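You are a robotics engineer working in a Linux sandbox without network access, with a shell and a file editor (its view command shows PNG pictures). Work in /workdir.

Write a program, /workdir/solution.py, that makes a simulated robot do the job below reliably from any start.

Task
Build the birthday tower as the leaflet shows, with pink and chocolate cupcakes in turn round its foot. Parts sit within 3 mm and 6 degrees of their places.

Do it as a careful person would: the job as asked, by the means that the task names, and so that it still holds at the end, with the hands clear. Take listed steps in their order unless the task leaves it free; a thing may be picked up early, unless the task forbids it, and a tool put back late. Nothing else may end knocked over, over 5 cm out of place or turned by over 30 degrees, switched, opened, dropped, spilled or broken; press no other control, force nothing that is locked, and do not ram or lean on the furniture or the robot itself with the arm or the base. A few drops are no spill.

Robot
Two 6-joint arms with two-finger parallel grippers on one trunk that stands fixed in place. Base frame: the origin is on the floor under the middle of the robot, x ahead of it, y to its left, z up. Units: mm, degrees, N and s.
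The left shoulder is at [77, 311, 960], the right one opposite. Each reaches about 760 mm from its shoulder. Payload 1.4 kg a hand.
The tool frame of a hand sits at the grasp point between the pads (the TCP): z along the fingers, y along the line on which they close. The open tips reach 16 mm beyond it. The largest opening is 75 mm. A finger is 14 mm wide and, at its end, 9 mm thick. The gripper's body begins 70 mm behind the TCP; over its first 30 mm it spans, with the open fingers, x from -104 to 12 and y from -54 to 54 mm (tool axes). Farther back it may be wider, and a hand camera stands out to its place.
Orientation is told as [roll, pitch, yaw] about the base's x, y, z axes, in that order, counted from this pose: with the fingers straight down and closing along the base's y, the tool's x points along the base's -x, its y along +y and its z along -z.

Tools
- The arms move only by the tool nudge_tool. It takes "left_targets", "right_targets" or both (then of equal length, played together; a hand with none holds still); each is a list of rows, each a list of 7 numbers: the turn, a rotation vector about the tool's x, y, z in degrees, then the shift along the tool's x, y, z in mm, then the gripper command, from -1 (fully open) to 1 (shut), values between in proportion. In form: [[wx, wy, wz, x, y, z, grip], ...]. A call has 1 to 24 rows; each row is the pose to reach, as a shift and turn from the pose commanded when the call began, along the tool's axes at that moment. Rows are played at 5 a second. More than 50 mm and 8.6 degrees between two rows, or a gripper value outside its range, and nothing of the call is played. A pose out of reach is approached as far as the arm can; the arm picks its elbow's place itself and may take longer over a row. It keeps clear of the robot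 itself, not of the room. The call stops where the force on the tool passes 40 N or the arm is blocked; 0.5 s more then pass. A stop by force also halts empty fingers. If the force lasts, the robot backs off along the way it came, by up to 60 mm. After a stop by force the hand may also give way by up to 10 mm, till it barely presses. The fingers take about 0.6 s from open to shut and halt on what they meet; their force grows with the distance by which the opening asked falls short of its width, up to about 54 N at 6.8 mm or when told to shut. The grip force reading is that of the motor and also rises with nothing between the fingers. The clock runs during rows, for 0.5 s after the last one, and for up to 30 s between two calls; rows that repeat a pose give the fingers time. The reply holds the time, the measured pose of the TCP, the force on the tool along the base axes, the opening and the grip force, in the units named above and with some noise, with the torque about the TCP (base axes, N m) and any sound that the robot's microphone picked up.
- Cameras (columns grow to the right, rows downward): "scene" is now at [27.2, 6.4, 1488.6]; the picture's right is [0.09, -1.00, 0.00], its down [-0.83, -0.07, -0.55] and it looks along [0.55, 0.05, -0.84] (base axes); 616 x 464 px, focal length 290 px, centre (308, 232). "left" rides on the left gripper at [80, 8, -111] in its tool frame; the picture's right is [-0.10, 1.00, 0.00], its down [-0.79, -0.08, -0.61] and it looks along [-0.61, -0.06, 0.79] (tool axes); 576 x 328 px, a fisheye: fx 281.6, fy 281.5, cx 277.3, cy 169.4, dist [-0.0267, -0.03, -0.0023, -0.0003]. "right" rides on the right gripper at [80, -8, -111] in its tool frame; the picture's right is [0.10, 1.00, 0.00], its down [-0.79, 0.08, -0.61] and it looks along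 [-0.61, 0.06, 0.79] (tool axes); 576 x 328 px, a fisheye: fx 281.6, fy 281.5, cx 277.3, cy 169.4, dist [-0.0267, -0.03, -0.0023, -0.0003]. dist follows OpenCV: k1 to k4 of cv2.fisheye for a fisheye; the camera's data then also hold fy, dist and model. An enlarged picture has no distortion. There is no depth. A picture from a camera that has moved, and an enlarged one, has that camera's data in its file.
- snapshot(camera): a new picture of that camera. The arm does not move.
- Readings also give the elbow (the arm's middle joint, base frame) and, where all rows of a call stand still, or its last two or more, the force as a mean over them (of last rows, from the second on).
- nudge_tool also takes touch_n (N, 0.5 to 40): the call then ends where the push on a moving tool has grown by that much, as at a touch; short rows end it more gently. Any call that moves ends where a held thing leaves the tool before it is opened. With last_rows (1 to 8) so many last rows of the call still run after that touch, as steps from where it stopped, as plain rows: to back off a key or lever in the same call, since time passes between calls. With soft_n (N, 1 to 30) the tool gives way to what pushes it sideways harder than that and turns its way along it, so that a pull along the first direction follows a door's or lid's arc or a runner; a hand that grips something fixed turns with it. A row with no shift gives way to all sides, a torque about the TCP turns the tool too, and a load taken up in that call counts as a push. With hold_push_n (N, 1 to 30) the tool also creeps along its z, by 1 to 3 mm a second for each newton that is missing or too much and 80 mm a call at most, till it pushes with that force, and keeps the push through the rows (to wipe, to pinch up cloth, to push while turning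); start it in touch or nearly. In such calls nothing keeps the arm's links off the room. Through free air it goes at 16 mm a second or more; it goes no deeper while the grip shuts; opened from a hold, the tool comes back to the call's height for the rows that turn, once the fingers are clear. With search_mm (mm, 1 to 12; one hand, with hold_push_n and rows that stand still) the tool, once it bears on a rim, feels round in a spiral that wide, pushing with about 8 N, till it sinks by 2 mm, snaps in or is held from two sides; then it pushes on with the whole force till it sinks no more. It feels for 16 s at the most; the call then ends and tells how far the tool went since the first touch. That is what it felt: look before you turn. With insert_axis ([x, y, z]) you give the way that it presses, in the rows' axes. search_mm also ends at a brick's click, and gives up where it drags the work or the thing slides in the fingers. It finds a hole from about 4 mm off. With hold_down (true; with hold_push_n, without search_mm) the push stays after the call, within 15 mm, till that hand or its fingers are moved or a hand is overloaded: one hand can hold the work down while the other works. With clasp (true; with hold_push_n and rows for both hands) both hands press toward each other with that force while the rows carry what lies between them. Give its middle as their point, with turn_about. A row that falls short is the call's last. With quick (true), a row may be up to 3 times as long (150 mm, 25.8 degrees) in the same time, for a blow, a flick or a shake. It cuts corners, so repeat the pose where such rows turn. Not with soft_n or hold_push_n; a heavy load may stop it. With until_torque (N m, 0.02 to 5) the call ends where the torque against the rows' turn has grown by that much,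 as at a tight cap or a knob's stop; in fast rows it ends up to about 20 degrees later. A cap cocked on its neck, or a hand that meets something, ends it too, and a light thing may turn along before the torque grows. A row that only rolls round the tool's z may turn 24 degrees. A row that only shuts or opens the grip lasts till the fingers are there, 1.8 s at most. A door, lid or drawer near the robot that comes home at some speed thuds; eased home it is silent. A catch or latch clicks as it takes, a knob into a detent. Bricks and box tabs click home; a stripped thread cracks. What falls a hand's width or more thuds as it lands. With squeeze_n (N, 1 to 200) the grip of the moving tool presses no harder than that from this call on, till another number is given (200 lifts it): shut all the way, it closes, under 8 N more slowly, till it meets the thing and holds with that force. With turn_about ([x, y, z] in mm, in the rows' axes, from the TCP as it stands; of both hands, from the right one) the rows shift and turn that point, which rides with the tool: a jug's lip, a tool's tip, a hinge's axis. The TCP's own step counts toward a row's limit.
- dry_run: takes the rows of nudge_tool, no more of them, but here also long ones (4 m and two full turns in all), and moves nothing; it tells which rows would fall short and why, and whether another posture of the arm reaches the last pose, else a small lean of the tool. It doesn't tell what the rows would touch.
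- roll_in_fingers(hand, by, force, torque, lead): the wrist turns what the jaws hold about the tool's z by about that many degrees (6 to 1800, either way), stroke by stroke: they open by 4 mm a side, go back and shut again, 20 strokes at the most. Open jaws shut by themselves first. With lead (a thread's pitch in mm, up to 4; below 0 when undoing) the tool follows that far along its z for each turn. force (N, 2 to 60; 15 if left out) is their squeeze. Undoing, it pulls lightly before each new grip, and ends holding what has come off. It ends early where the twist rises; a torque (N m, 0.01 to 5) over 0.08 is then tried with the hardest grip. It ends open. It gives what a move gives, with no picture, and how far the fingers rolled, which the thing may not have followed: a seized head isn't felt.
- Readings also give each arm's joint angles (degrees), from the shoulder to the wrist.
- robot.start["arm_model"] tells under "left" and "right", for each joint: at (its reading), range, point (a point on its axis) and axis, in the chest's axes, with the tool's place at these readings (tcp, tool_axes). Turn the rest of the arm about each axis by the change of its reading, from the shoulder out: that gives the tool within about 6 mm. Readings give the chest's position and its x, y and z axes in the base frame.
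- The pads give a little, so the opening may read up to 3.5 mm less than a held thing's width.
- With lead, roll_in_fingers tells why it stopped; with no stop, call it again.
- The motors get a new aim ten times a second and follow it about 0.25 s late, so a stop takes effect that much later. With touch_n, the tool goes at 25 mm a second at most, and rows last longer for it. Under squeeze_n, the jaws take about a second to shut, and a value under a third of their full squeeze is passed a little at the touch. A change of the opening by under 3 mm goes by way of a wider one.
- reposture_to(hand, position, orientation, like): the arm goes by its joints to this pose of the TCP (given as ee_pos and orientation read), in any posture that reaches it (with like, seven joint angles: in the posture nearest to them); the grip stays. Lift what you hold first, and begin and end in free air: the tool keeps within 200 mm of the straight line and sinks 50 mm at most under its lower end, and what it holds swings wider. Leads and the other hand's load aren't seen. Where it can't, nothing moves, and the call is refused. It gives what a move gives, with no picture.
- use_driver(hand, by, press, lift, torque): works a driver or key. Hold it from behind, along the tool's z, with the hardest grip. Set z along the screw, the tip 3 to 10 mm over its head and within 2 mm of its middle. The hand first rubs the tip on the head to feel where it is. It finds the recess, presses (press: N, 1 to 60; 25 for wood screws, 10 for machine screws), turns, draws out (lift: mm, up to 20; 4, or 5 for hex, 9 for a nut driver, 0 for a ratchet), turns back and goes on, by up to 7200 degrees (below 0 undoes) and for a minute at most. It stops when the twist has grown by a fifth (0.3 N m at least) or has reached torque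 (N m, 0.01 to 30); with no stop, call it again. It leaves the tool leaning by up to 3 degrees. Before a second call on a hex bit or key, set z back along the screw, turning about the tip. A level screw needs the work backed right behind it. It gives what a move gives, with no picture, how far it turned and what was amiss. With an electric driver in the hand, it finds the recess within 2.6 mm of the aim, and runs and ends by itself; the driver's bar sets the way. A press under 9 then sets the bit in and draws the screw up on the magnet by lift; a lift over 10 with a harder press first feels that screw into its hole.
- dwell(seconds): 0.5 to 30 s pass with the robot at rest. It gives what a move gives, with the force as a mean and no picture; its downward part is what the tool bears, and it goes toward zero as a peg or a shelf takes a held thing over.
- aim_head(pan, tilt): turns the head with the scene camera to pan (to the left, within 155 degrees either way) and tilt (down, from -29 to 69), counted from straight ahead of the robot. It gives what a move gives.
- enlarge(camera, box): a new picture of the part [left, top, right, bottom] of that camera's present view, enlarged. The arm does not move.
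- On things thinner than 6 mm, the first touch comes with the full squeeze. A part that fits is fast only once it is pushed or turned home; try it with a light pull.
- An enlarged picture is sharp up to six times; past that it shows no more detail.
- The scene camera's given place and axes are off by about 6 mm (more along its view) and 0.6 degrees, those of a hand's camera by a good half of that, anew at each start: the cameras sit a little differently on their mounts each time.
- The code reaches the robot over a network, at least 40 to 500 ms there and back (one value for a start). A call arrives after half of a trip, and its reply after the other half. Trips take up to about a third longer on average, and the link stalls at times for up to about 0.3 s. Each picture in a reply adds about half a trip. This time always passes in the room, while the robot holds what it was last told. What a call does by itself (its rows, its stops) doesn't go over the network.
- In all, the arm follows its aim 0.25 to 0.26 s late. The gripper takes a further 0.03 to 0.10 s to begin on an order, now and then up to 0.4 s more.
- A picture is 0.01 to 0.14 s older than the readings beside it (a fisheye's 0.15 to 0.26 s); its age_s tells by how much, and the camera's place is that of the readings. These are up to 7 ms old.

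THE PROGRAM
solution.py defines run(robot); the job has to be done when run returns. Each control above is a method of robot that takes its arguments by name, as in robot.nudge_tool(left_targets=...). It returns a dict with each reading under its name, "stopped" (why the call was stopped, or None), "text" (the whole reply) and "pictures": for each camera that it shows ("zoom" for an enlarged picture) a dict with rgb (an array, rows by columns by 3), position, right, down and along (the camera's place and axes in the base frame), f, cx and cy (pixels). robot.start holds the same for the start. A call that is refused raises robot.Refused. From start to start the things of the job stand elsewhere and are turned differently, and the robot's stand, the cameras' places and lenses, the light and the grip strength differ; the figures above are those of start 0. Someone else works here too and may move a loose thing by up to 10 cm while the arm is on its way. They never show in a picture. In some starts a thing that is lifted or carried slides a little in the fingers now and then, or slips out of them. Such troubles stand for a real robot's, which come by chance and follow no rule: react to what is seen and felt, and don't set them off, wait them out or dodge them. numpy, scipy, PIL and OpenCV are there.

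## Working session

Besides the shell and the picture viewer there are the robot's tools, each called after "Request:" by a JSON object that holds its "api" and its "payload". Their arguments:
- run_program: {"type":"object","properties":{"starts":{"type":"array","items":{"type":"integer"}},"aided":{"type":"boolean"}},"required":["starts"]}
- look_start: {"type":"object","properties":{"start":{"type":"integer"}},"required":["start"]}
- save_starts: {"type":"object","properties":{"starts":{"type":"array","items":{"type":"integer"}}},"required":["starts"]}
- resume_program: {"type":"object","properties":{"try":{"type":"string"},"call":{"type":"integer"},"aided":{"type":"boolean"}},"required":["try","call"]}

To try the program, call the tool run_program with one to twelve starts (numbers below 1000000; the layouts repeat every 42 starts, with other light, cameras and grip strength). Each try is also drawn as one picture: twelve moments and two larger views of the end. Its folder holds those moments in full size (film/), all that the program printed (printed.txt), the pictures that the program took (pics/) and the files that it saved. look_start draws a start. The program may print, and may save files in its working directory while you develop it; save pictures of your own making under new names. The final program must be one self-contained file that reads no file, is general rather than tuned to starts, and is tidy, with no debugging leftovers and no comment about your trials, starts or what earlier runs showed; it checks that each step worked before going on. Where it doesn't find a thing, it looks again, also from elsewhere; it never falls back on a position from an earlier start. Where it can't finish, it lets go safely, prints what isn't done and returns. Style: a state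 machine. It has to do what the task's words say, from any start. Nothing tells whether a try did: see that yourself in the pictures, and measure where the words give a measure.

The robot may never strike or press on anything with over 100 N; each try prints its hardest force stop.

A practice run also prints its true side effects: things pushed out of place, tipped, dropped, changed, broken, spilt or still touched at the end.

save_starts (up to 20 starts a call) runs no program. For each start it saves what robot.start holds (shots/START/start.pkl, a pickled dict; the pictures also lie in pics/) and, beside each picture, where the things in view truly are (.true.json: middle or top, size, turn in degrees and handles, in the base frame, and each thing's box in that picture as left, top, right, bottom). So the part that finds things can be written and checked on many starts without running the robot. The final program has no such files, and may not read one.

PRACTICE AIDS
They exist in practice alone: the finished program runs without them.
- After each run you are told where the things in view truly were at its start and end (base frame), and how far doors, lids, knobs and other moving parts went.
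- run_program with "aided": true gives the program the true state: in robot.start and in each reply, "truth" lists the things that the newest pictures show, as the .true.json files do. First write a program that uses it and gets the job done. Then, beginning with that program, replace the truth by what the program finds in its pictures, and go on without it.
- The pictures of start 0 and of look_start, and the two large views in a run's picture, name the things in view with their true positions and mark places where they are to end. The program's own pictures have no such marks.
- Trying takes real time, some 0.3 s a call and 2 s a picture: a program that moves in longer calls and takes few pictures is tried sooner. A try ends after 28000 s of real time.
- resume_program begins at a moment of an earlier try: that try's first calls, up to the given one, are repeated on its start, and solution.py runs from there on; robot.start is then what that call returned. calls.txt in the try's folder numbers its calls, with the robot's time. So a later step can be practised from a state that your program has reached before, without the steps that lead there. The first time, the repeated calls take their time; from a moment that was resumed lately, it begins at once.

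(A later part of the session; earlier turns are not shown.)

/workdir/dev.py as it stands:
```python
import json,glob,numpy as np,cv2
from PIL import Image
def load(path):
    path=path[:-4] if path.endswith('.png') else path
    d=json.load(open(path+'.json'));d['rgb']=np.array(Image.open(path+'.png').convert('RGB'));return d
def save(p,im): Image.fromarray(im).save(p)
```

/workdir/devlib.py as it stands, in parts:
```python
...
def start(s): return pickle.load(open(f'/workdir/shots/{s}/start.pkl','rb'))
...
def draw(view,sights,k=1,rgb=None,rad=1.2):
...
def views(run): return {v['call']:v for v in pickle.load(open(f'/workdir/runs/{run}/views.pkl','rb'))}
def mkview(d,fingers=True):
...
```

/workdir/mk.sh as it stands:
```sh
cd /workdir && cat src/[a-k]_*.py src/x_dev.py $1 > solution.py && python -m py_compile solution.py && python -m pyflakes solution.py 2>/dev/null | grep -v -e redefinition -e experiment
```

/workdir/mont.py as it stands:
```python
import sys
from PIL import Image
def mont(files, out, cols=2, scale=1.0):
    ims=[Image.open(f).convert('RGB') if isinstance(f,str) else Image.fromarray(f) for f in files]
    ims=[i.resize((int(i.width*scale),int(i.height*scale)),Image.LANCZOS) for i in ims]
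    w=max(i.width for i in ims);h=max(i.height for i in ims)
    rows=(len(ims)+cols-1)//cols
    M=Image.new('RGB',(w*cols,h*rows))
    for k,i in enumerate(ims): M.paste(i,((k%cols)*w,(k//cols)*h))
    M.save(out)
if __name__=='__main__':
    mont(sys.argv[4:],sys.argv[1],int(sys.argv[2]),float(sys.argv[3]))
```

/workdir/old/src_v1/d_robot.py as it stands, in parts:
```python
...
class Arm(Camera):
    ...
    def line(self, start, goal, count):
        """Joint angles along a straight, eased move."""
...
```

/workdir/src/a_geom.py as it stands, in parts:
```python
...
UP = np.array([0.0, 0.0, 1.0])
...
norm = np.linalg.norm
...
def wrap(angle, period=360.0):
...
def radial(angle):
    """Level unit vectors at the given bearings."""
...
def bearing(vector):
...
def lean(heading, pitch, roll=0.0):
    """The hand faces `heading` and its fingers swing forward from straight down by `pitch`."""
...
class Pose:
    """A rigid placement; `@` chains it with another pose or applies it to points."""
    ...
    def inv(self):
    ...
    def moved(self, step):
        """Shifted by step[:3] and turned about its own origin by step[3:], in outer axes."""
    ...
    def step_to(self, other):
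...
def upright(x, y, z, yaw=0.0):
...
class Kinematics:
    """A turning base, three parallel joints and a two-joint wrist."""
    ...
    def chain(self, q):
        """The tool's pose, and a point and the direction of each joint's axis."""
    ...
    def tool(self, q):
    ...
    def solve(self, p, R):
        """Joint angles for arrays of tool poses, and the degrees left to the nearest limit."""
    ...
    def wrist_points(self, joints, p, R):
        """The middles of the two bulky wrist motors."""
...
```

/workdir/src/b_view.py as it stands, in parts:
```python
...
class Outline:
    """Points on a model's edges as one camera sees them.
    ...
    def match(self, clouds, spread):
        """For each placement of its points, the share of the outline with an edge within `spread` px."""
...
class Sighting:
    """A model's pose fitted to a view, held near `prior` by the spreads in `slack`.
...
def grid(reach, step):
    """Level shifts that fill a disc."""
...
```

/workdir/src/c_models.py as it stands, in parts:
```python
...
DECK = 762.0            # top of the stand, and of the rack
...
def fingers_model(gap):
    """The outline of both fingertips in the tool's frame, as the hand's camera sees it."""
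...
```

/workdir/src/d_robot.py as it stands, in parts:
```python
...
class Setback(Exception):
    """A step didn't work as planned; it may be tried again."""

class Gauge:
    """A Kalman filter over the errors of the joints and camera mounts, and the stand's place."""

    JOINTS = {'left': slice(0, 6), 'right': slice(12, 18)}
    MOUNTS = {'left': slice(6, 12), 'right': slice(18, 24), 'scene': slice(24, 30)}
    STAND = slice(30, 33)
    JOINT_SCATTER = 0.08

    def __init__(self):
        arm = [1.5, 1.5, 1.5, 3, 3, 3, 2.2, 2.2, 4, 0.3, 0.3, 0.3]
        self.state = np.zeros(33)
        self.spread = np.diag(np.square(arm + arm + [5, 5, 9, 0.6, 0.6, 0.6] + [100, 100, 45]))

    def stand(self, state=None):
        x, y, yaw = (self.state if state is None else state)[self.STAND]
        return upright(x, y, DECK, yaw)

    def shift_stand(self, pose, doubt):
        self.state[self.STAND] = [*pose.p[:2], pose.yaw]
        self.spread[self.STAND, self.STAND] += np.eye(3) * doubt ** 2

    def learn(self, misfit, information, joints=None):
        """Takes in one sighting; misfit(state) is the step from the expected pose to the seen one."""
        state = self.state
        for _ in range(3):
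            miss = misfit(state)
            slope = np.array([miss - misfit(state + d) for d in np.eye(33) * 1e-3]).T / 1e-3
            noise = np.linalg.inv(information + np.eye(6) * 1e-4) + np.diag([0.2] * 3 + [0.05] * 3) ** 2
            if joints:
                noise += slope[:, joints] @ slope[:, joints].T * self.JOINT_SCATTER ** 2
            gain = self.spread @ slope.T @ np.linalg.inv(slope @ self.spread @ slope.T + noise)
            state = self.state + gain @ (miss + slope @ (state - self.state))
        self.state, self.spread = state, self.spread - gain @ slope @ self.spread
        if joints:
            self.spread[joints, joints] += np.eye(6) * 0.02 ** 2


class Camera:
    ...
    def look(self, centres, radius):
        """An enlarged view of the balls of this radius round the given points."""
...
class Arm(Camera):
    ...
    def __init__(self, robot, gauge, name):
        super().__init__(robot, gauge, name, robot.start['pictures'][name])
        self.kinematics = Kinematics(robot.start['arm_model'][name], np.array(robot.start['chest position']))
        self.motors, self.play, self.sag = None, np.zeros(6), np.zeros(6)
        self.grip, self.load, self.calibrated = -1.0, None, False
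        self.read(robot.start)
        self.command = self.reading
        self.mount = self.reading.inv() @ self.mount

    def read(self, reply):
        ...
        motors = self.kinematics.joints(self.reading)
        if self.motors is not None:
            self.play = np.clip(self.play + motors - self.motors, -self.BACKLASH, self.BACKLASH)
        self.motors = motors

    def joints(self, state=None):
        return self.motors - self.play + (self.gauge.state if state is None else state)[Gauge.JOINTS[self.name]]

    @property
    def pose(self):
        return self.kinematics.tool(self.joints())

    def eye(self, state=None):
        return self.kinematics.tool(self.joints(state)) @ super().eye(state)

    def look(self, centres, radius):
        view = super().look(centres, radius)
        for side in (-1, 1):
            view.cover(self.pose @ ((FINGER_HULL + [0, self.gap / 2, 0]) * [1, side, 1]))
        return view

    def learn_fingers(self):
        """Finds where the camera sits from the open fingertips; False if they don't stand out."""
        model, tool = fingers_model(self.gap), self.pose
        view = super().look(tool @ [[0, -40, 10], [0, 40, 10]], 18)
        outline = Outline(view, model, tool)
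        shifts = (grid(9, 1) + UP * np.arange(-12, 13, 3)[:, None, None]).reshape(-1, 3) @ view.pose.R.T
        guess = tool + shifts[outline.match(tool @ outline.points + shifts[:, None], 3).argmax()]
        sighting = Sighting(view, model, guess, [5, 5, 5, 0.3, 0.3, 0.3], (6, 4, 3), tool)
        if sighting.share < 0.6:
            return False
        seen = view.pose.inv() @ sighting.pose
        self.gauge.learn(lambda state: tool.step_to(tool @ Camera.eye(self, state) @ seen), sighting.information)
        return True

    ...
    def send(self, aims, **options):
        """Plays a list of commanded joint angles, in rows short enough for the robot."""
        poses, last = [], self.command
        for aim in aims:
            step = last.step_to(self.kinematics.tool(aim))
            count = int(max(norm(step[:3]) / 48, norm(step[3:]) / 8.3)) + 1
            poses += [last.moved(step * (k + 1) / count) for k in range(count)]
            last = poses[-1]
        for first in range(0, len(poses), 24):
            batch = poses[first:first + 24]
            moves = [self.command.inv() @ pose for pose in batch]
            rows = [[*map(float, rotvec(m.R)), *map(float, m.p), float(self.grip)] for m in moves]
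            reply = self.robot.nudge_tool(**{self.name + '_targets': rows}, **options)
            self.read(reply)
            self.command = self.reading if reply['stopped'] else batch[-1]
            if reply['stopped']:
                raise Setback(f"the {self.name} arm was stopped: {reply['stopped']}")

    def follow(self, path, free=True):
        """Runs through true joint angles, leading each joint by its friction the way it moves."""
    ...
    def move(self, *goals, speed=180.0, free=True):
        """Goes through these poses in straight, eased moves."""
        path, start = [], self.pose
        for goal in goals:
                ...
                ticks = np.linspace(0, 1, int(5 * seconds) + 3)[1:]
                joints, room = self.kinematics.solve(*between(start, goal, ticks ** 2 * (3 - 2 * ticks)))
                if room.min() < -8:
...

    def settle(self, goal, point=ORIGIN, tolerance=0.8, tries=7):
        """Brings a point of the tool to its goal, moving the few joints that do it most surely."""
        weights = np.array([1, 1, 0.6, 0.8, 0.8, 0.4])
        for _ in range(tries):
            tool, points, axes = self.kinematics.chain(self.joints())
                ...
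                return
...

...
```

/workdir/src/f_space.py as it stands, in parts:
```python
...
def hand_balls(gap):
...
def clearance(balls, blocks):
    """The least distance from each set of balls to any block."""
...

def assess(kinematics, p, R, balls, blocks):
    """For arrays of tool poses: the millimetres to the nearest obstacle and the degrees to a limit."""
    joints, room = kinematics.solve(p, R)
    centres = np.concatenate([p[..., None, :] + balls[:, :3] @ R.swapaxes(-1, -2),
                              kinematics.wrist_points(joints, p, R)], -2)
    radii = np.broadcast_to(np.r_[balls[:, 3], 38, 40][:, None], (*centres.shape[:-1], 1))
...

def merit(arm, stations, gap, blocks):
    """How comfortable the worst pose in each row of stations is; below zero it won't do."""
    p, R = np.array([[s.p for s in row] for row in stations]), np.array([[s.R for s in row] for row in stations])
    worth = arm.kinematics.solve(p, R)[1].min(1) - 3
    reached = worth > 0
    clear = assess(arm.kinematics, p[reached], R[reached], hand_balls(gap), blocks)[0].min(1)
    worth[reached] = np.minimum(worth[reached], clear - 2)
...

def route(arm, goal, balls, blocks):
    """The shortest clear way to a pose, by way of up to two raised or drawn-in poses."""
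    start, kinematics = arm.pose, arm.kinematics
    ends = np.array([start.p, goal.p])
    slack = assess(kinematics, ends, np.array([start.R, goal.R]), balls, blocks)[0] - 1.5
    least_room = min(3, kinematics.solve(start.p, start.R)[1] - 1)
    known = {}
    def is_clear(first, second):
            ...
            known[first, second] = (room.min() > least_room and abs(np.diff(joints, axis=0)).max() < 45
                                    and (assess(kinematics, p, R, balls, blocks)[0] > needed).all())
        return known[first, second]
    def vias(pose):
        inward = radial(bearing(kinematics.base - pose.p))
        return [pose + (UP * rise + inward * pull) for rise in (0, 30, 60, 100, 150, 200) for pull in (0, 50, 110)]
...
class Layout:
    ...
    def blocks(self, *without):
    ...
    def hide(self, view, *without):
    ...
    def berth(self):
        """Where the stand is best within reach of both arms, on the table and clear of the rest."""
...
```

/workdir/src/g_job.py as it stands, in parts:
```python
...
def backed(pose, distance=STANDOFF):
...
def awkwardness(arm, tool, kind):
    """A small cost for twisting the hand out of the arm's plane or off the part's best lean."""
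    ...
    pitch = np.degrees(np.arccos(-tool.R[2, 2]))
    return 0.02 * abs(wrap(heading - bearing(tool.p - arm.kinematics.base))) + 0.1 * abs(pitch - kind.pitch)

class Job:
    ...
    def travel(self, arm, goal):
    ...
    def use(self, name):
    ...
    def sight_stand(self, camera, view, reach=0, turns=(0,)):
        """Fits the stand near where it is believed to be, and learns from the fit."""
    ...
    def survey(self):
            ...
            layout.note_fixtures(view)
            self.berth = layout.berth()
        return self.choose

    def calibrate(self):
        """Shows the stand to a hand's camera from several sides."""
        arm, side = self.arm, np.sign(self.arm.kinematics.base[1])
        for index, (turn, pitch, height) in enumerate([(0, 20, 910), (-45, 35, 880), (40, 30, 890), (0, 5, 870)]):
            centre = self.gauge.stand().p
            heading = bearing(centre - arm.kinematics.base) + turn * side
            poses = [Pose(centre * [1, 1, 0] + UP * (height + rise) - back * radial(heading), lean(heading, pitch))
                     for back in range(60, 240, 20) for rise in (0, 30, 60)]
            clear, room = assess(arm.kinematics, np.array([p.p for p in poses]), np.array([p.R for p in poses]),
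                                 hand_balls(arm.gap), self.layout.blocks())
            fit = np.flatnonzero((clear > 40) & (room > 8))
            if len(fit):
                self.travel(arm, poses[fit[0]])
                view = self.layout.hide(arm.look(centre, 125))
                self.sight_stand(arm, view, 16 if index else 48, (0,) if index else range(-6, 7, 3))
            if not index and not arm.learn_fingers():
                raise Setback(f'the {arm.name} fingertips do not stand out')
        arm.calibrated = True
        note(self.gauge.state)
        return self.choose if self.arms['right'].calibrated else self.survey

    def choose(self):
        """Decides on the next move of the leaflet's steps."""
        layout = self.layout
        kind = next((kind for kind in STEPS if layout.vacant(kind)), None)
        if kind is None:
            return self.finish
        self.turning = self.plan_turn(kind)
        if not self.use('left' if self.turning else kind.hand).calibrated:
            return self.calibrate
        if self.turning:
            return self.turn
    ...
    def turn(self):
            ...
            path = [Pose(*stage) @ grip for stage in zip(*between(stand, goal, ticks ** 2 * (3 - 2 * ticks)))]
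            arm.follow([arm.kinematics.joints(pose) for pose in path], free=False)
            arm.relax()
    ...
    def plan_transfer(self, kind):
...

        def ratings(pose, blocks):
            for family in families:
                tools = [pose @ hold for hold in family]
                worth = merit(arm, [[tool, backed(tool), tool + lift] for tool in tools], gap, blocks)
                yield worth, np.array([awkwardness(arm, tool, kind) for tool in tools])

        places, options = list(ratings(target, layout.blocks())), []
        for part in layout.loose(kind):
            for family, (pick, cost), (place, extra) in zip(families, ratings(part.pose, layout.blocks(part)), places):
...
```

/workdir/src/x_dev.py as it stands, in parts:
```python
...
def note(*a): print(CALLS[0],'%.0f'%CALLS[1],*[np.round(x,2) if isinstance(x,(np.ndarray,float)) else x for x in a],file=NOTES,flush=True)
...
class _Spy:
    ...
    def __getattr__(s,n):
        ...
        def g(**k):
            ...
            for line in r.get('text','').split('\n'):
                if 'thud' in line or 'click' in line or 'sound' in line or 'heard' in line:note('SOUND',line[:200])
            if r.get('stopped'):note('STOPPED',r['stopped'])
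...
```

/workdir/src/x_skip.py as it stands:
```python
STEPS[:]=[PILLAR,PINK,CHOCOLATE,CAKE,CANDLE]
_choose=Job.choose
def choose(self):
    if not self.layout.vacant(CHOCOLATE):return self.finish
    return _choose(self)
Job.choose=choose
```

```bash
cd /workdir; export OMP_NUM_THREADS=1; cat > t2.py <<'E'
from devlib import *
from scipy.optimize import least_squares
out=pickle.load(open('tmp/cal17.pkl','rb'))
def torques(K,q):
    T,P,A=K.chain(q)
    ms=[(1.3,(P[1]+P[2])/2,1),(1.0,(P[2]+P[3])/2,2),(.45,P[4],3),(.35,P[5],4),(.75,T@[-25,0,-110],5)]
    return np.array([sum(-m*9.81*(np.cross(A[j],c-P[j])@UP)/1000 for m,c,l in ms if l>=j) for j in range(6)])
for run,s in (('017_start2',2),('017_start8',8)):
  r=start(s);o=out[run];t=o['t']
  for side in('left','right'):
    K=Kinematics(r['arm_model'][side],np.array(r['chest position']))
    D=[d for d in o['D'] if d['cam']==side];del D[1]
    if s==2 and side=='right':D=D[:-4]
    if s==8 and side=='left':D=[d for i,d in enumerate(D) if i not in(17,19)]
    if s==8 and side=='right':del D[12]
    for d in D:d['tau']=torques(K,d['motors'])
    if s==2:print(np.array([d['tau'] for d in D]).min(0),np.array([d['tau'] for d in D]).max(0))
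    St=upright(*t['centre'][:2],DECK,D[-1]['yaw']+wrap(t['yaw']-D[-1]['yaw'],90))
    for name,fl,sc,ba,bl in (('base',0,0,0,0),('flex',1,0,0,0),('scale',0,1,0,0),('mount',0,0,1,0),('flex+mount',1,0,1,0),('flex+back',1,0,0,1)):
        sig=np.r_[1.5,1.5,1.5,3,3,3, 2.2,2.2,4,.3,.3,.3, .3,.3,.3, np.array([.2,.2,.2,1,1,1])*fl+1e-6, np.ones(6)*.03*sc+1e-6, np.array([4,4,4,.5,.5,.5])*ba+1e-6,np.ones(6)*bl+1e-6]
        def miss(x,d):
            q=d['motors']-d['play']*(1+x[33:39])+x[:6]+x[15:21]*(d['tau']-D[0]['tau'])+x[21:27]*(d['motors']-D[0]['motors'])
            B=Pose(K.base)@Pose().moved(x[27:33])@Pose(-K.base)
            return St.moved(np.r_[x[12:14],0,0,0,x[14]]).step_to(B@K.tool(q)@Pose(*d['mount'])@Pose().moved(x[6:12])@Pose(*d['z']))
        W=np.array([.6,.6,.6,.1,.1,.1])
        f=lambda u:np.r_[np.concatenate([miss(u*sig,d)/W for d in D]),u]
        R=least_squares(f,np.zeros(39),loss='soft_l1',f_scale=2,max_nfev=12);x=R.x*sig
        print(s,side,name,round(R.cost),np.array([miss(x,d) for d in D]).std(0),x[:6],x[6:12],x[12:15],x[15:21] if fl else '',x[21:27] if sc else '',x[27:33] if ba else '',x[33:] if bl else '')
E
python t2.py
```

```text
[ 0.    3.23  4.29 -0.07 -0.08 -0.01] [ 0.   10.91  5.38  1.13  0.12  0.  ]
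2 left base 113 [0.57 0.47 1.2  0.15 0.15 0.14] [-0.12 -0.25  0.58 -0.5  -0.51 -2.83] [ 1.62  2.33 -5.28  0.01  0.34  0.19] [ 0.22 -0.17  0.35]    
2 left flex 81 [0.48 0.37 0.86 0.12 0.11 0.15] [-0.11 -0.33  0.64 -0.42 -0.45 -2.81] [ 1.62  1.82 -5.13  0.08  0.29  0.16] [ 0.02 -0.05  0.34] [ 0.    0.07  0.04  0.33 -1.17  0.03]   
2 left scale 84 [0.55 0.37 0.87 0.12 0.12 0.14] [-0.1  -0.41  0.8  -0.72 -0.44 -2.86] [ 1.78  2.38 -5.59  0.3   0.24  0.12] [ 0.06 -0.08  0.31]  [ 0.    0.01 -0.   -0.    0.01 -0.  ]  
2 left mount 39 [0.44 0.3  0.39 0.06 0.11 0.09] [ 0.06  0.87  0.4  -0.83 -0.83 -2.67] [ 2.47  1.94 -4.58  0.23  0.1  -0.  ] [ 0.   -0.01  0.08]   [-0.76  2.46  1.31  0.2  -1.04 -0.01] 
2 left flex+mount 29 [0.4  0.25 0.32 0.05 0.07 0.09] [ 0.07  0.61  0.63 -0.67 -0.79 -2.66] [ 2.27  1.67 -4.73  0.21  0.11  0.01] [-0.   -0.01  0.09] [ 0.    0.05  0.04  0.21  0.57 -0.04]  [ 0.55  1.94  0.45  0.14 -1.05 -0.01] 
2 left flex+back 74 [0.27 0.4  0.85 0.11 0.09 0.15] [-0.11 -0.32  0.62 -0.42 -0.44 -2.75] [ 1.48  1.82 -5.14  0.06  0.3   0.17] [ 0.   -0.04  0.38] [-0.    0.08  0.01  0.46 -1.01  0.03]   [ 0.07 -0.28 -0.66 -1.01 -0.21 -0.19]
[ 0.    5.74  2.53  0.08 -0.22 -0.13] [ 0.   11.76  5.83  1.49  0.32  0.01]
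2 right base 153 [0.72 0.79 1.17 0.17 0.18 0.2 ] [-1.47  0.46 -0.32  3.15 -1.89  2.5 ] [-1.19 -4.47  2.72 -0.34 -0.16 -0.03] [-4.43 -0.65 -0.52]    
2 right flex 136 [0.57 0.85 0.98 0.15 0.24 0.19] [-1.6   0.65 -0.71  3.3  -1.87  2.55] [-1.26 -4.47  3.53 -0.37 -0.15 -0.02] [-2.27 -0.59 -0.7 ] [-0.   -0.02  0.07  0.33  0.22  0.51]   
2 right scale 135 [0.68 0.91 0.94 0.17 0.24 0.18] [-1.64  0.77 -1.06  3.42 -1.86  2.6 ] [-1.26 -4.81  3.79 -0.31 -0.15 -0.01] [-1.27 -0.5  -0.8 ]  [-0. -0.  0.  0. -0. -0.]  
2 right mount 65 [0.43 0.53 0.42 0.19 0.14 0.11] [-0.99  0.47  0.03  3.12 -2.22  2.75] [-1.74 -2.8   0.97 -0.26 -0.01  0.11] [-0.03  0.   -0.2 ]   [ 8.74 -0.79 -3.53 -0.21 -0.71 -0.11] 
2 right flex+mount 53 [0.42 0.55 0.38 0.14 0.11 0.09] [-0.93  0.37  0.41  3.16 -2.21  2.81] [-1.58 -3.44  1.11 -0.25 -0.04  0.08] [-0.04  0.   -0.19] [0.   0.04 0.   0.19 1.26 0.12]  [10.49 -0.03 -4.2  -0.03 -0.93 -0.1 ] 
2 right flex+back 130 [0.52 0.76 0.97 0.14 0.24 0.19] [-1.63  0.71 -0.77  3.3  -1.9   2.55] [-1.25 -4.29  3.67 -0.38 -0.16 -0.02] [-1.8  -0.56 -0.74] [ 0.   -0.03  0.07  0.31 -0.01  0.43]   [ 0.17 -0.31 -0.66 -0.26  2.12  0.68]
8 left base 121 [0.86 1.2  1.19 0.11 0.11 0.14] [-0.27  0.98 -0.42  1.69  1.32  2.54] [-2.14  3.59 -1.38  0.12  0.12  0.17] [-1.86  0.58  0.53]    
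8 left flex 107 [0.84 1.18 0.86 0.1  0.12 0.14] [-0.26  0.99 -0.71  1.91  1.31  2.56] [-2.3   2.54 -0.94  0.11  0.14  0.19] [-1.88  0.37  0.54] [-0.   -0.01  0.01  0.38  0.17  0.19]   
8 left scale 97 [0.83 0.89 0.89 0.11 0.13 0.15] [-0.29  1.41 -1.29  1.81  1.31  2.48] [-2.19  2.92 -2.61  0.35  0.09  0.15] [-0.7   0.26  0.53]  [-0.01 -0.    0.   -0.    0.   -0.01]  
8 left mount 59 [0.65 0.88 0.59 0.08 0.1  0.11] [-0.01  0.65  0.21  1.75  0.99  2.69] [-1.84  1.93 -2.67  0.16  0.03  0.08] [-0.03 -0.    0.22]   [ 7.48  0.14 -1.39  0.23 -0.59  0.  ] 
8 left flex+mount 47 [0.69 0.83 0.34 0.07 0.08 0.1 ] [-0.03  0.42  0.36  1.92  0.96  2.67] [-1.79  0.4  -1.85  0.14  0.01  0.06] [-0.03  0.    0.19] [ 0.    0.05 -0.04  0.42  0.93  0.22]  [ 8.41 -0.46 -1.91  0.2  -0.71  0.  ] 
8 left flex+back 100 [0.84 1.13 0.8  0.09 0.1  0.14] [-0.26  0.93 -0.67  1.87  1.29  2.55] [-2.29  2.45 -0.85  0.15  0.15  0.2 ] [-1.83  0.37  0.54] [-0.   -0.01  0.02  0.42 -0.43  0.14]   [-0.03  0.01 -0.18 -0.82  0.9   0.44]
8 right base 215 [0.96 0.72 1.27 0.19 0.22 0.29] [ 0.73 -0.53  0.63  0.55  1.34 -5.99] [-1.05 -0.09 11.68  0.11 -0.51 -0.36] [-4.25 -0.36  0.64]    
8 right flex 197 [0.82 0.65 1.1  0.19 0.22 0.28] [ 0.77 -0.54  0.65  0.56  1.38 -5.94] [-1.36 -0.48 12.    0.12 -0.49 -0.32] [-4.31 -0.36  0.63] [0.   0.06 0.05 0.46 0.04 0.82]   
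8 right scale 203 [0.98 0.71 1.19 0.17 0.22 0.3 ] [ 0.72 -0.38  0.28  0.69  1.39 -5.91] [-1.15 -0.61 12.11  0.16 -0.48 -0.33] [-3.47 -0.35  0.59]  [-0.    0.01  0.   -0.    0.   -0.  ]  
8 right mount 117 [0.72 0.71 0.72 0.15 0.17 0.24] [ 0.28  0.29  0.59  0.33  1.   -5.6 ] [-1.33  0.49  9.67 -0.06 -0.36 -0.29] [-0.02 -0.02  0.13]   [ 4.13  4.43  1.73 -0.46 -0.59  0.03] 
8 right flex+mount 82 [0.56 0.54 0.62 0.11 0.14 0.17] [ 0.24  0.54  0.84  0.15  0.95 -5.71] [-2.02 -0.73 11.38 -0.01 -0.35 -0.24] [-0.02 -0.03  0.16] [-0.    0.02  0.06  0.32  2.06 -0.63]  [ 3.28  4.95  3.02 -0.28 -0.98  0.03] 
8 right flex+back 190 [0.67 0.68 0.99 0.19 0.2  0.29] [ 0.77 -0.48  0.58  0.57  1.41 -5.92] [-1.38 -0.51 12.01  0.14 -0.47 -0.31] [-4.18 -0.35  0.62] [0.   0.08 0.   0.5  0.06 0.82]   [-0.03 -0.04 -1.15 -0.79 -0.61  0.14]
```

```bash
cd /workdir; export OMP_NUM_THREADS=1; cat > t3.py <<'E'
from devlib import *
ims=[]
for run,cs in(('017_start2',(13,63)),('017_start8',(13,60))):
    V=views(run)
    for c in cs:
        v,j=mkview(V[c],False);a=j.arms[V[c]['cam']];tool=a.pose;v.pose=tool@a.mount
        model=fingers_model(a.gap);outline=Outline(v,model,tool)
        shifts = (grid(9, 1) + UP * np.arange(-15, 16, 3)[:, None, None]).reshape(-1, 3) @ v.pose.R.T
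        guess = tool + shifts[outline.match(tool @ outline.points + shifts[:, None], 3).argmax()]
        S=Sighting(v, model, guess, [5, 5, 8, 0.3, 0.3, 0.3], (6, 4, 3), tool)
        print(run,c,S.share,-(S.pose.p-tool.p)@v.pose.R, v.lens['f'], a.lens['f']);ims.append(draw(v,[S]))
    print(pickle.load(open('tmp/cal17.pkl','rb'))[run]['state'])
V=views('017_start2')
for c in (99,101):
    v,j=mkview(V[c]);a=j.arms['right'];print(a.motors,a.kinematics.solve(a.pose.p,a.pose.R)[1],a.command.step_to(a.reading));ims.append(draw(v,[Sighting(v,stand_model,j.gauge.stand(),[30,30,30,6,6,10],(20,14,10,8,6,4,3))]))
mont(ims,'tmp/m.png',3,0.8)
E
python t3.py
```

```text
017_start2 13 0.984375 [ 2.87  0.76 -4.17] 398.0 281.6
017_start2 63 0.9375 [-1.53 -2.52  0.93] 396.1 281.6
[  0.91  -0.46   0.72  -0.49  -0.12  -2.83   2.59   1.22  -4.17   0.14   0.06   0.04  -1.98  -0.13   1.07   2.28  -1.65   2.26  -1.71  -2.99   0.99  -0.2    0.06   0.25  -2.71   3.31  -9.67  -0.06
   0.27   0.71 473.46  46.51   8.2 ]
017_start8 13 0.9375 [-1.12  0.   -2.47] 396.1 281.6
017_start8 60 0.890625 [-2.61  1.11  9.65] 395.7 281.6
[ -0.24   0.71  -0.69   2.24   1.43   2.47  -1.11   0.13  -1.98   0.05  -0.06   0.08   1.08   0.3   -0.28   0.65   1.55  -5.44  -0.85   1.49   9.73   0.11  -0.64  -0.2    5.29   9.51  -6.4    0.02
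   0.28  -0.7  624.34 -50.56   5.29]
[18.54 48.9  51.44 60.47 44.89 26.03] 22.796162467801913 [ 35.39  50.63  75.07 -20.33  -2.55  17.72]
[21.29 64.83 19.66 76.67 49.35 26.35] -8.985168648456746 [261.44 129.95 -15.16 -48.16   3.1   26.95]
```

```bash
cd /workdir; export OMP_NUM_THREADS=1; cat > t3.py <<'E'
from devlib import *
V=views('017_start2')
for c in (92,94,97,99,101,103):
    v,j=mkview(V[c]);a=j.arms['right'];print(c,a.motors,a.reading.p,'cmd',a.command.p,*a.kinematics.solve(a.command.p,a.command.R),a.sag)
E
python t3.py; sed -n 92,104p runs/017_start2/calls.txt
```

```text
92 [ 47.22  -0.67 110.95  33.66  94.65   2.12] [322.4 -34.1 975.4] cmd [318.58 -35.15 975.46] [ 47.3   -1.29 111.46  33.93  94.     1.74] 54.069894956548154 [-0.03 -0.01 -0.07 -0.15 -0.04  0.08]
94 [ 39.52   3.8   99.01  48.48  84.88 -15.92] [342.5 -63.5 996. ] cmd [344.75 -63.28 998.04] [ 39.16   4.47  97.74  49.39  84.43 -16.25] 38.61491151549603 [-0.08 -0.03 -0.36  0.13 -0.02  0.04]
97 [ 61.45  25.58 156.41 -78.8  127.21  78.43] [314.3  28.3 889.4] cmd [304.02  51.89 852.78] [ 73.25  45.63 143.82 -83.24 154.64 105.19] 4.764912309591608 [ 5.75  9.65 -6.17 -2.4  13.48 13.24]
99 [18.54 48.9  51.44 60.47 44.89 26.03] [484.7 -19.  967.7] cmd [449.31 -69.63 892.63] [  9.9   33.63 114.69 -13.83  32.29  56.  ] 30.293159178000536 [ -1.33  -3.17  28.85 -38.6    0.66  21.77]
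101 [21.29 64.83 19.66 76.67 49.35 26.35] [500.3   3.6 965.3] cmd [ 238.86 -126.35  980.46] [  1.77  10.26 181.82 254.72  26.73  98.94] -166.7199909529583 [ -10.3   -29.23   95.19 -110.02  -10.75   47.01]
103 [21.31 65.03 20.67 76.51 49.4  26.37] [498.9   3.2 958.9] cmd [  53.38 -130.92  973.17] [ -9.39   8.72 179.22  86.01   0.74 -96.43] -4.221071967804903 [ -20.38  -48.47  143.17 -150.56  -30.22   51.94]
92 172.4 s enlarge
93 174.6 s nudge_tool
94 174.7 s enlarge
95 179.6 s nudge_tool
96 180.4 s nudge_tool
97 180.6 s enlarge
98 185.0 s nudge_tool
99 185.1 s enlarge
100 186.6 s nudge_tool
101 186.8 s enlarge
102 188.1 s nudge_tool
103 188.2 s enlarge
104 189.6 s nudge_tool
```

View /workdir/tmp/m.png

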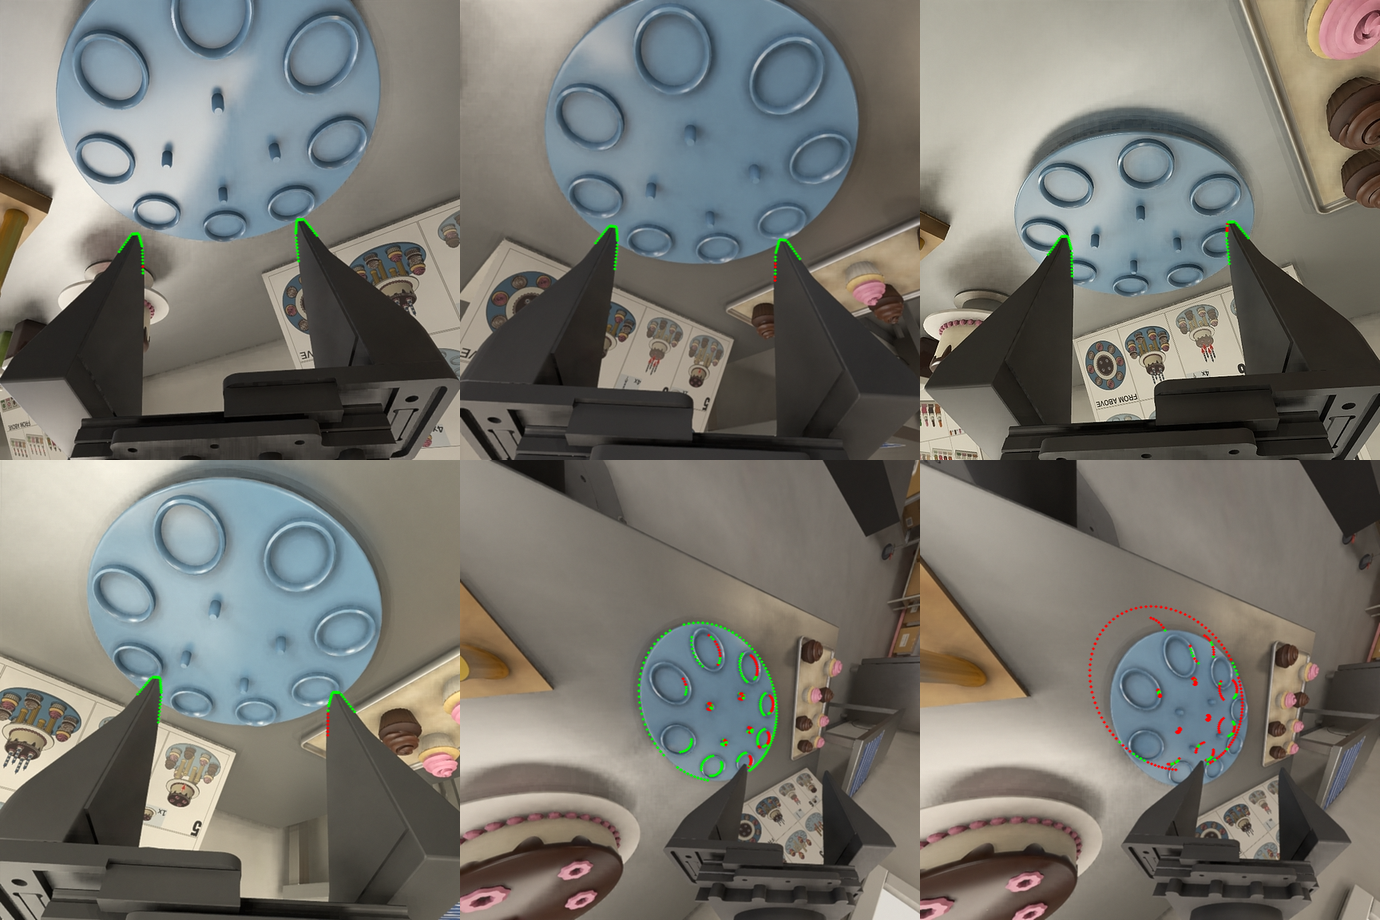

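```bash
cd /workdir; export OMP_NUM_THREADS=1; cat > ed.py <<'E'
def ed(f,*pairs):
    p='/workdir/src/'+f;s=open(p).read()
    for a,b in zip(pairs[::2],pairs[1::2]):
        assert s.count(a)==1,(f,s.count(a),a)
        s=s.replace(a,b)
    open(p,'w').write(s)
def between(f,a,b,new):
    p='/workdir/src/'+f;s=open(p).read();i=s.index(a);j=s.index(b,i+1) if b else len(s)
    open(p,'w').write(s[:i]+new+s[j:])
E
python - <<'E'
from ed import *
between('d_robot.py','class Gauge:','    def stand(self','''class Gauge:
    """A Kalman filter over the errors of the joints, shoulders and camera mounts, and the stand's place."""

    JOINTS = {'left': slice(0, 6), 'right': slice(18, 24)}
    SHOULDERS = {'left': slice(6, 12), 'right': slice(24, 30)}
    MOUNTS = {'left': slice(12, 18), 'right': slice(30, 36), 'scene': slice(36, 42)}
    STAND = slice(42, 45)
    JOINT_SCATTER = 0.08

    def __init__(self):
        arm = [1.5, 1.5, 1.5, 3, 3, 3] + [5, 4, 3, 0.4, 0.7, 0.01] + [2.2, 2.2, 6, 0.3, 0.3, 0.3]
        self.spread = np.diag(np.square(arm + arm + [5, 5, 9, 0.6, 0.6, 0.6] + [100, 100, 45]))
        self.state = np.zeros(len(self.spread))

''')
ed('d_robot.py','np.eye(33)','np.eye(len(state))',
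'''    @property
    def pose(self):
        return self.kinematics.tool(self.joints())

    def eye(self, state=None):
        return self.kinematics.tool(self.joints(state)) @ super().eye(state)
''','''    def shoulder(self, state=None):
        """The slight displacement of the whole arm."""
        errors = (self.gauge.state if state is None else state)[Gauge.SHOULDERS[self.name]]
        return Pose(self.base).moved(errors) @ Pose(-self.base)

    def solve(self, p, R):
        back = self.shoulder().inv()
        return self.kinematics.solve(back @ p, back.R @ R)

    @property
    def pose(self):
        return self.shoulder() @ self.kinematics.tool(self.joints())

    def eye(self, state=None):
        return self.shoulder(state) @ self.kinematics.tool(self.joints(state)) @ super().eye(state)
''',
'''        self.motors, self.play, self.sag = None''','''        self.base = self.kinematics.base
        self.motors, self.play, self.sag = None''',
'np.arange(-12, 13, 3)','np.arange(-18, 19, 3)','[5, 5, 5, 0.3, 0.3, 0.3], (6, 4, 3), tool)','[5, 5, 9, 0.3, 0.3, 0.3], (6, 4, 3), tool)',
'''            self.command = self.reading if reply['stopped'] else batch[-1]
            if reply['stopped']:
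                raise Setback(f"the {self.name} arm was stopped: {reply['stopped']}")
''','''            self.command, miss = batch[-1], self.reading.step_to(batch[-1])
            if reply['stopped'] or norm(miss[:3]) > 45 or norm(miss[3:]) > 12:
                self.command, self.sag = self.reading, np.zeros(6)
                raise Setback(f"the {self.name} arm fell short: {reply['stopped'] or 'out of reach'}")
''',
'joints, room = self.kinematics.solve(*between','joints, room = self.solve(*between',
'''        weights = np.array([1, 1, 0.6, 0.8, 0.8, 0.4])
''','''        goal, weights = self.shoulder().inv() @ goal, np.array([1, 1, 0.6, 0.8, 0.8, 0.4])
''')
ed('f_space.py','def assess(kinematics, p, R','def assess(arm, p, R','''    joints, room = kinematics.solve(p, R)
    centres''','''    joints, room = arm.solve(p, R)
    centres''','kinematics.wrist_points(joints','arm.kinematics.wrist_points(joints','arm.kinematics.solve(p, R)[1].min(1)','arm.solve(p, R)[1].min(1)','assess(arm.kinematics, p[reached]','assess(arm, p[reached]',
'''    start, kinematics = arm.pose, arm.kinematics
''','''    start = arm.pose
''','assess(kinematics, ends','assess(arm, ends','kinematics.solve(start.p','arm.solve(start.p','''joints, room = kinematics.solve(p, R)
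            known''','''joints, room = arm.solve(p, R)
            known''','assess(kinematics, p, R, balls, blocks)[0] > needed','assess(arm, p, R, balls, blocks)[0] > needed','bearing(kinematics.base','bearing(arm.base',
'''def route(''','''def hiddenness(eyes, points, blocks):
    """For each eye, the share of the points that something hides from it."""
    lines = points[:, None] + (eyes[:, None, None] - points[:, None]) * np.linspace(0.1, 0.8, 12)[:, None]
    return (clearance(np.concatenate([lines, np.full((*lines.shape[:-1], 1), 5.0)], -1), blocks) < 0).mean(1)


def route(''')
s=open('src/g_job.py').read().replace('.kinematics.base','.base');open('src/g_job.py','w').write(s)
between('g_job.py','    def calibrate(self)','    def choose','''    def calibrate(self):
        """Shows the stand to a hand's camera from several sides, and from over the hand's parts."""
        arm = self.use(next(name for name, arm in self.arms.items() if not arm.calibrated))
        centre, side = self.gauge.stand().p, np.sign(arm.base[1])
        parts = np.mean([part.pose.p for part in self.layout.parts if part.kind.hand == arm.name], 0)
        ahead, across = bearing(centre - arm.base), bearing(centre - parts)
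        views = [(ahead, 20, 910, 60), (ahead - 45 * side, 35, 880, 60), (ahead + 40 * side, 30, 890, 60),
                 (ahead, 20, 860, 190), (across, 20, 910, 230)]
        for index, (heading, pitch, height, distance) in enumerate(views):
            poses = [Pose(centre * [1, 1, 0] + UP * (height + rise) - (distance + back) * radial(heading + twist),
                          lean(heading + twist, pitch))
                     for twist in (0, 15 * side, 30 * side) for back in range(0, 180, 20) for rise in (0, 30, 60)]
            clear, room = assess(arm, np.array([p.p for p in poses]), np.array([p.R for p in poses]),
                                 hand_balls(arm.gap), self.layout.blocks())
            fit = np.flatnonzero((clear > 40) & (room > 8))
            if len(fit):
                self.travel(arm, poses[fit[0]])
                view = self.layout.hide(arm.look(centre, 125))
                self.sight_stand(arm, view, 24 if index else 48, (0,) if index else range(-6, 7, 3))
            if not index and not arm.learn_fingers():
                raise Setback(f'the {arm.name} fingertips do not stand out')
        arm.calibrated = True
        note(self.gauge.state)
        return self.survey if self.arms['right'].calibrated else self.calibrate

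''')
ed('g_job.py','''        if not self.use('left' if self.turning else kind.hand).calibrated:
            return self.calibrate
''','''        self.use('left' if self.turning else kind.hand)
''','''            self.berth = layout.berth()
        return self.choose''','''            self.berth = layout.berth()
        return self.choose if self.arms['right'].calibrated else self.calibrate''',
'arm.follow([arm.kinematics.joints(pose) for pose in path], free=False)','arm.follow([arm.solve(pose.p, pose.R)[0] for pose in path], free=False)',
'''        def ratings(pose, blocks):
            for family in families:
                tools = [pose @ hold for hold in family]
                worth = merit(arm, [[tool, backed(tool), tool + lift] for tool in tools], gap, blocks)
                yield worth, np.array([awkwardness(arm, tool, kind) for tool in tools])
''','''        def ratings(pose, blocks):
            for family in families:
                tools = [pose @ hold for hold in family]
                worth = merit(arm, [[tool, backed(tool), tool + lift] for tool in tools], gap, blocks)
                eyes = np.array([backed(tool) @ arm.mount.p for tool in tools])
                hidden = hiddenness(eyes, pose @ np.outer([0.3, 1, 1.7], kind.middle), blocks)
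                yield worth, 6 * hidden + [awkwardness(arm, tool, kind) for tool in tools]
''')
ed('x_dev.py',"""                if 'thud' in line or 'click' in line or 'sound' in line or 'heard' in line:note('SOUND',line[:200])""","""                if line and not line.startswith(('time','left_','right_','chest ','head pan','left joints allow','right joints allow')):note('TEXT',line[:300])""")
E
sh mk.sh src/x_skip.py
```

```text
(no output)
```

Request:
{"api": "run_program", "payload": {"starts": [2]}}

```text
start 2: the program ran to its end; ended at 570 s after 322 calls; force stops 0; side effects: none; picture: runs/018_start2/film.png
truly, at the start (base frame, mm): blue tower stand middle [477.0, 53.0, 759.0], turned -81.0 degrees; pink cupcake middle [386.0, 426.0, 769.0], turned -89.0 degrees; chocolate cupcake middle [359.0, 305.0, 769.0], turned -14.0 degrees; pink cupcake middle [453.0, 322.0, 769.0], turned 91.0 degrees; chocolate cupcake middle [457.0, 400.0, 769.0], turned 138.0 degrees; pink cupcake middle [532.0, 397.0, 769.0], turned -175.0 degrees; chocolate cupcake middle [526.0, 294.0, 769.0], turned -136.0 degrees; pink cupcake middle [608.0, 393.0, 769.0], turned -81.0 degrees; chocolate cupcake middle [605.0, 315.0, 769.0], turned -34.0 degrees; gold pillar middle [404.0, -154.0, 809.0], turned -85.0 degrees; striped candle middle [354.0, -158.0, 786.0], turned -85.0 degrees; gold pillar middle [408.0, -202.0, 809.0], turned -85.0 degrees; striped candle middle [358.0, -206.0, 786.0], turned -85.0 degrees; gold pillar middle [412.0, -250.0, 809.0], turned -85.0 degrees; striped candle middle [362.0, -254.0, 786.0], turned -85.0 degrees; gold pillar middle [416.0, -298.0, 809.0], turned -85.0 degrees
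truly, at the end (base frame, mm): blue tower stand middle [474.0, 46.0, 759.0], turned -98.0 degrees; pink cupcake middle [487.0, 144.0, 787.0], turned -159.0 degrees; chocolate cupcake middle [534.0, -30.0, 787.0], turned 129.0 degrees; pink cupcake middle [378.0, 62.0, 787.0], turned -41.0 degrees; chocolate cupcake middle [554.0, 107.0, 787.0], turned -8.0 degrees; pink cupcake middle [574.0, 32.0, 791.0], turned -27.0 degrees; chocolate cupcake middle [526.0, 294.0, 769.0], turned -136.0 degrees; pink cupcake middle [462.0, -50.0, 787.0], turned 111.0 degrees; chocolate cupcake middle [605.0, 315.0, 769.0], turned -34.0 degrees; gold pillar middle [438.0, 20.0, 809.0], turned -86.0 degrees; striped candle middle [354.0, -160.0, 786.0], turned -84.0 degrees; gold pillar middle [447.0, 83.0, 809.0], turned -122.0 degrees; striped candle middle [359.0, -208.0, 786.0], turned -85.0 degrees; gold pillar middle [502.0, 11.0, 809.0], turned -135.0 degrees; striped candle middle [364.0, -256.0, 786.0], turned -85.0 degrees; gold pillar middle [511.0, 73.0, 809.0], turned -131.0 degrees
Setback: the stand is not where it was.
```

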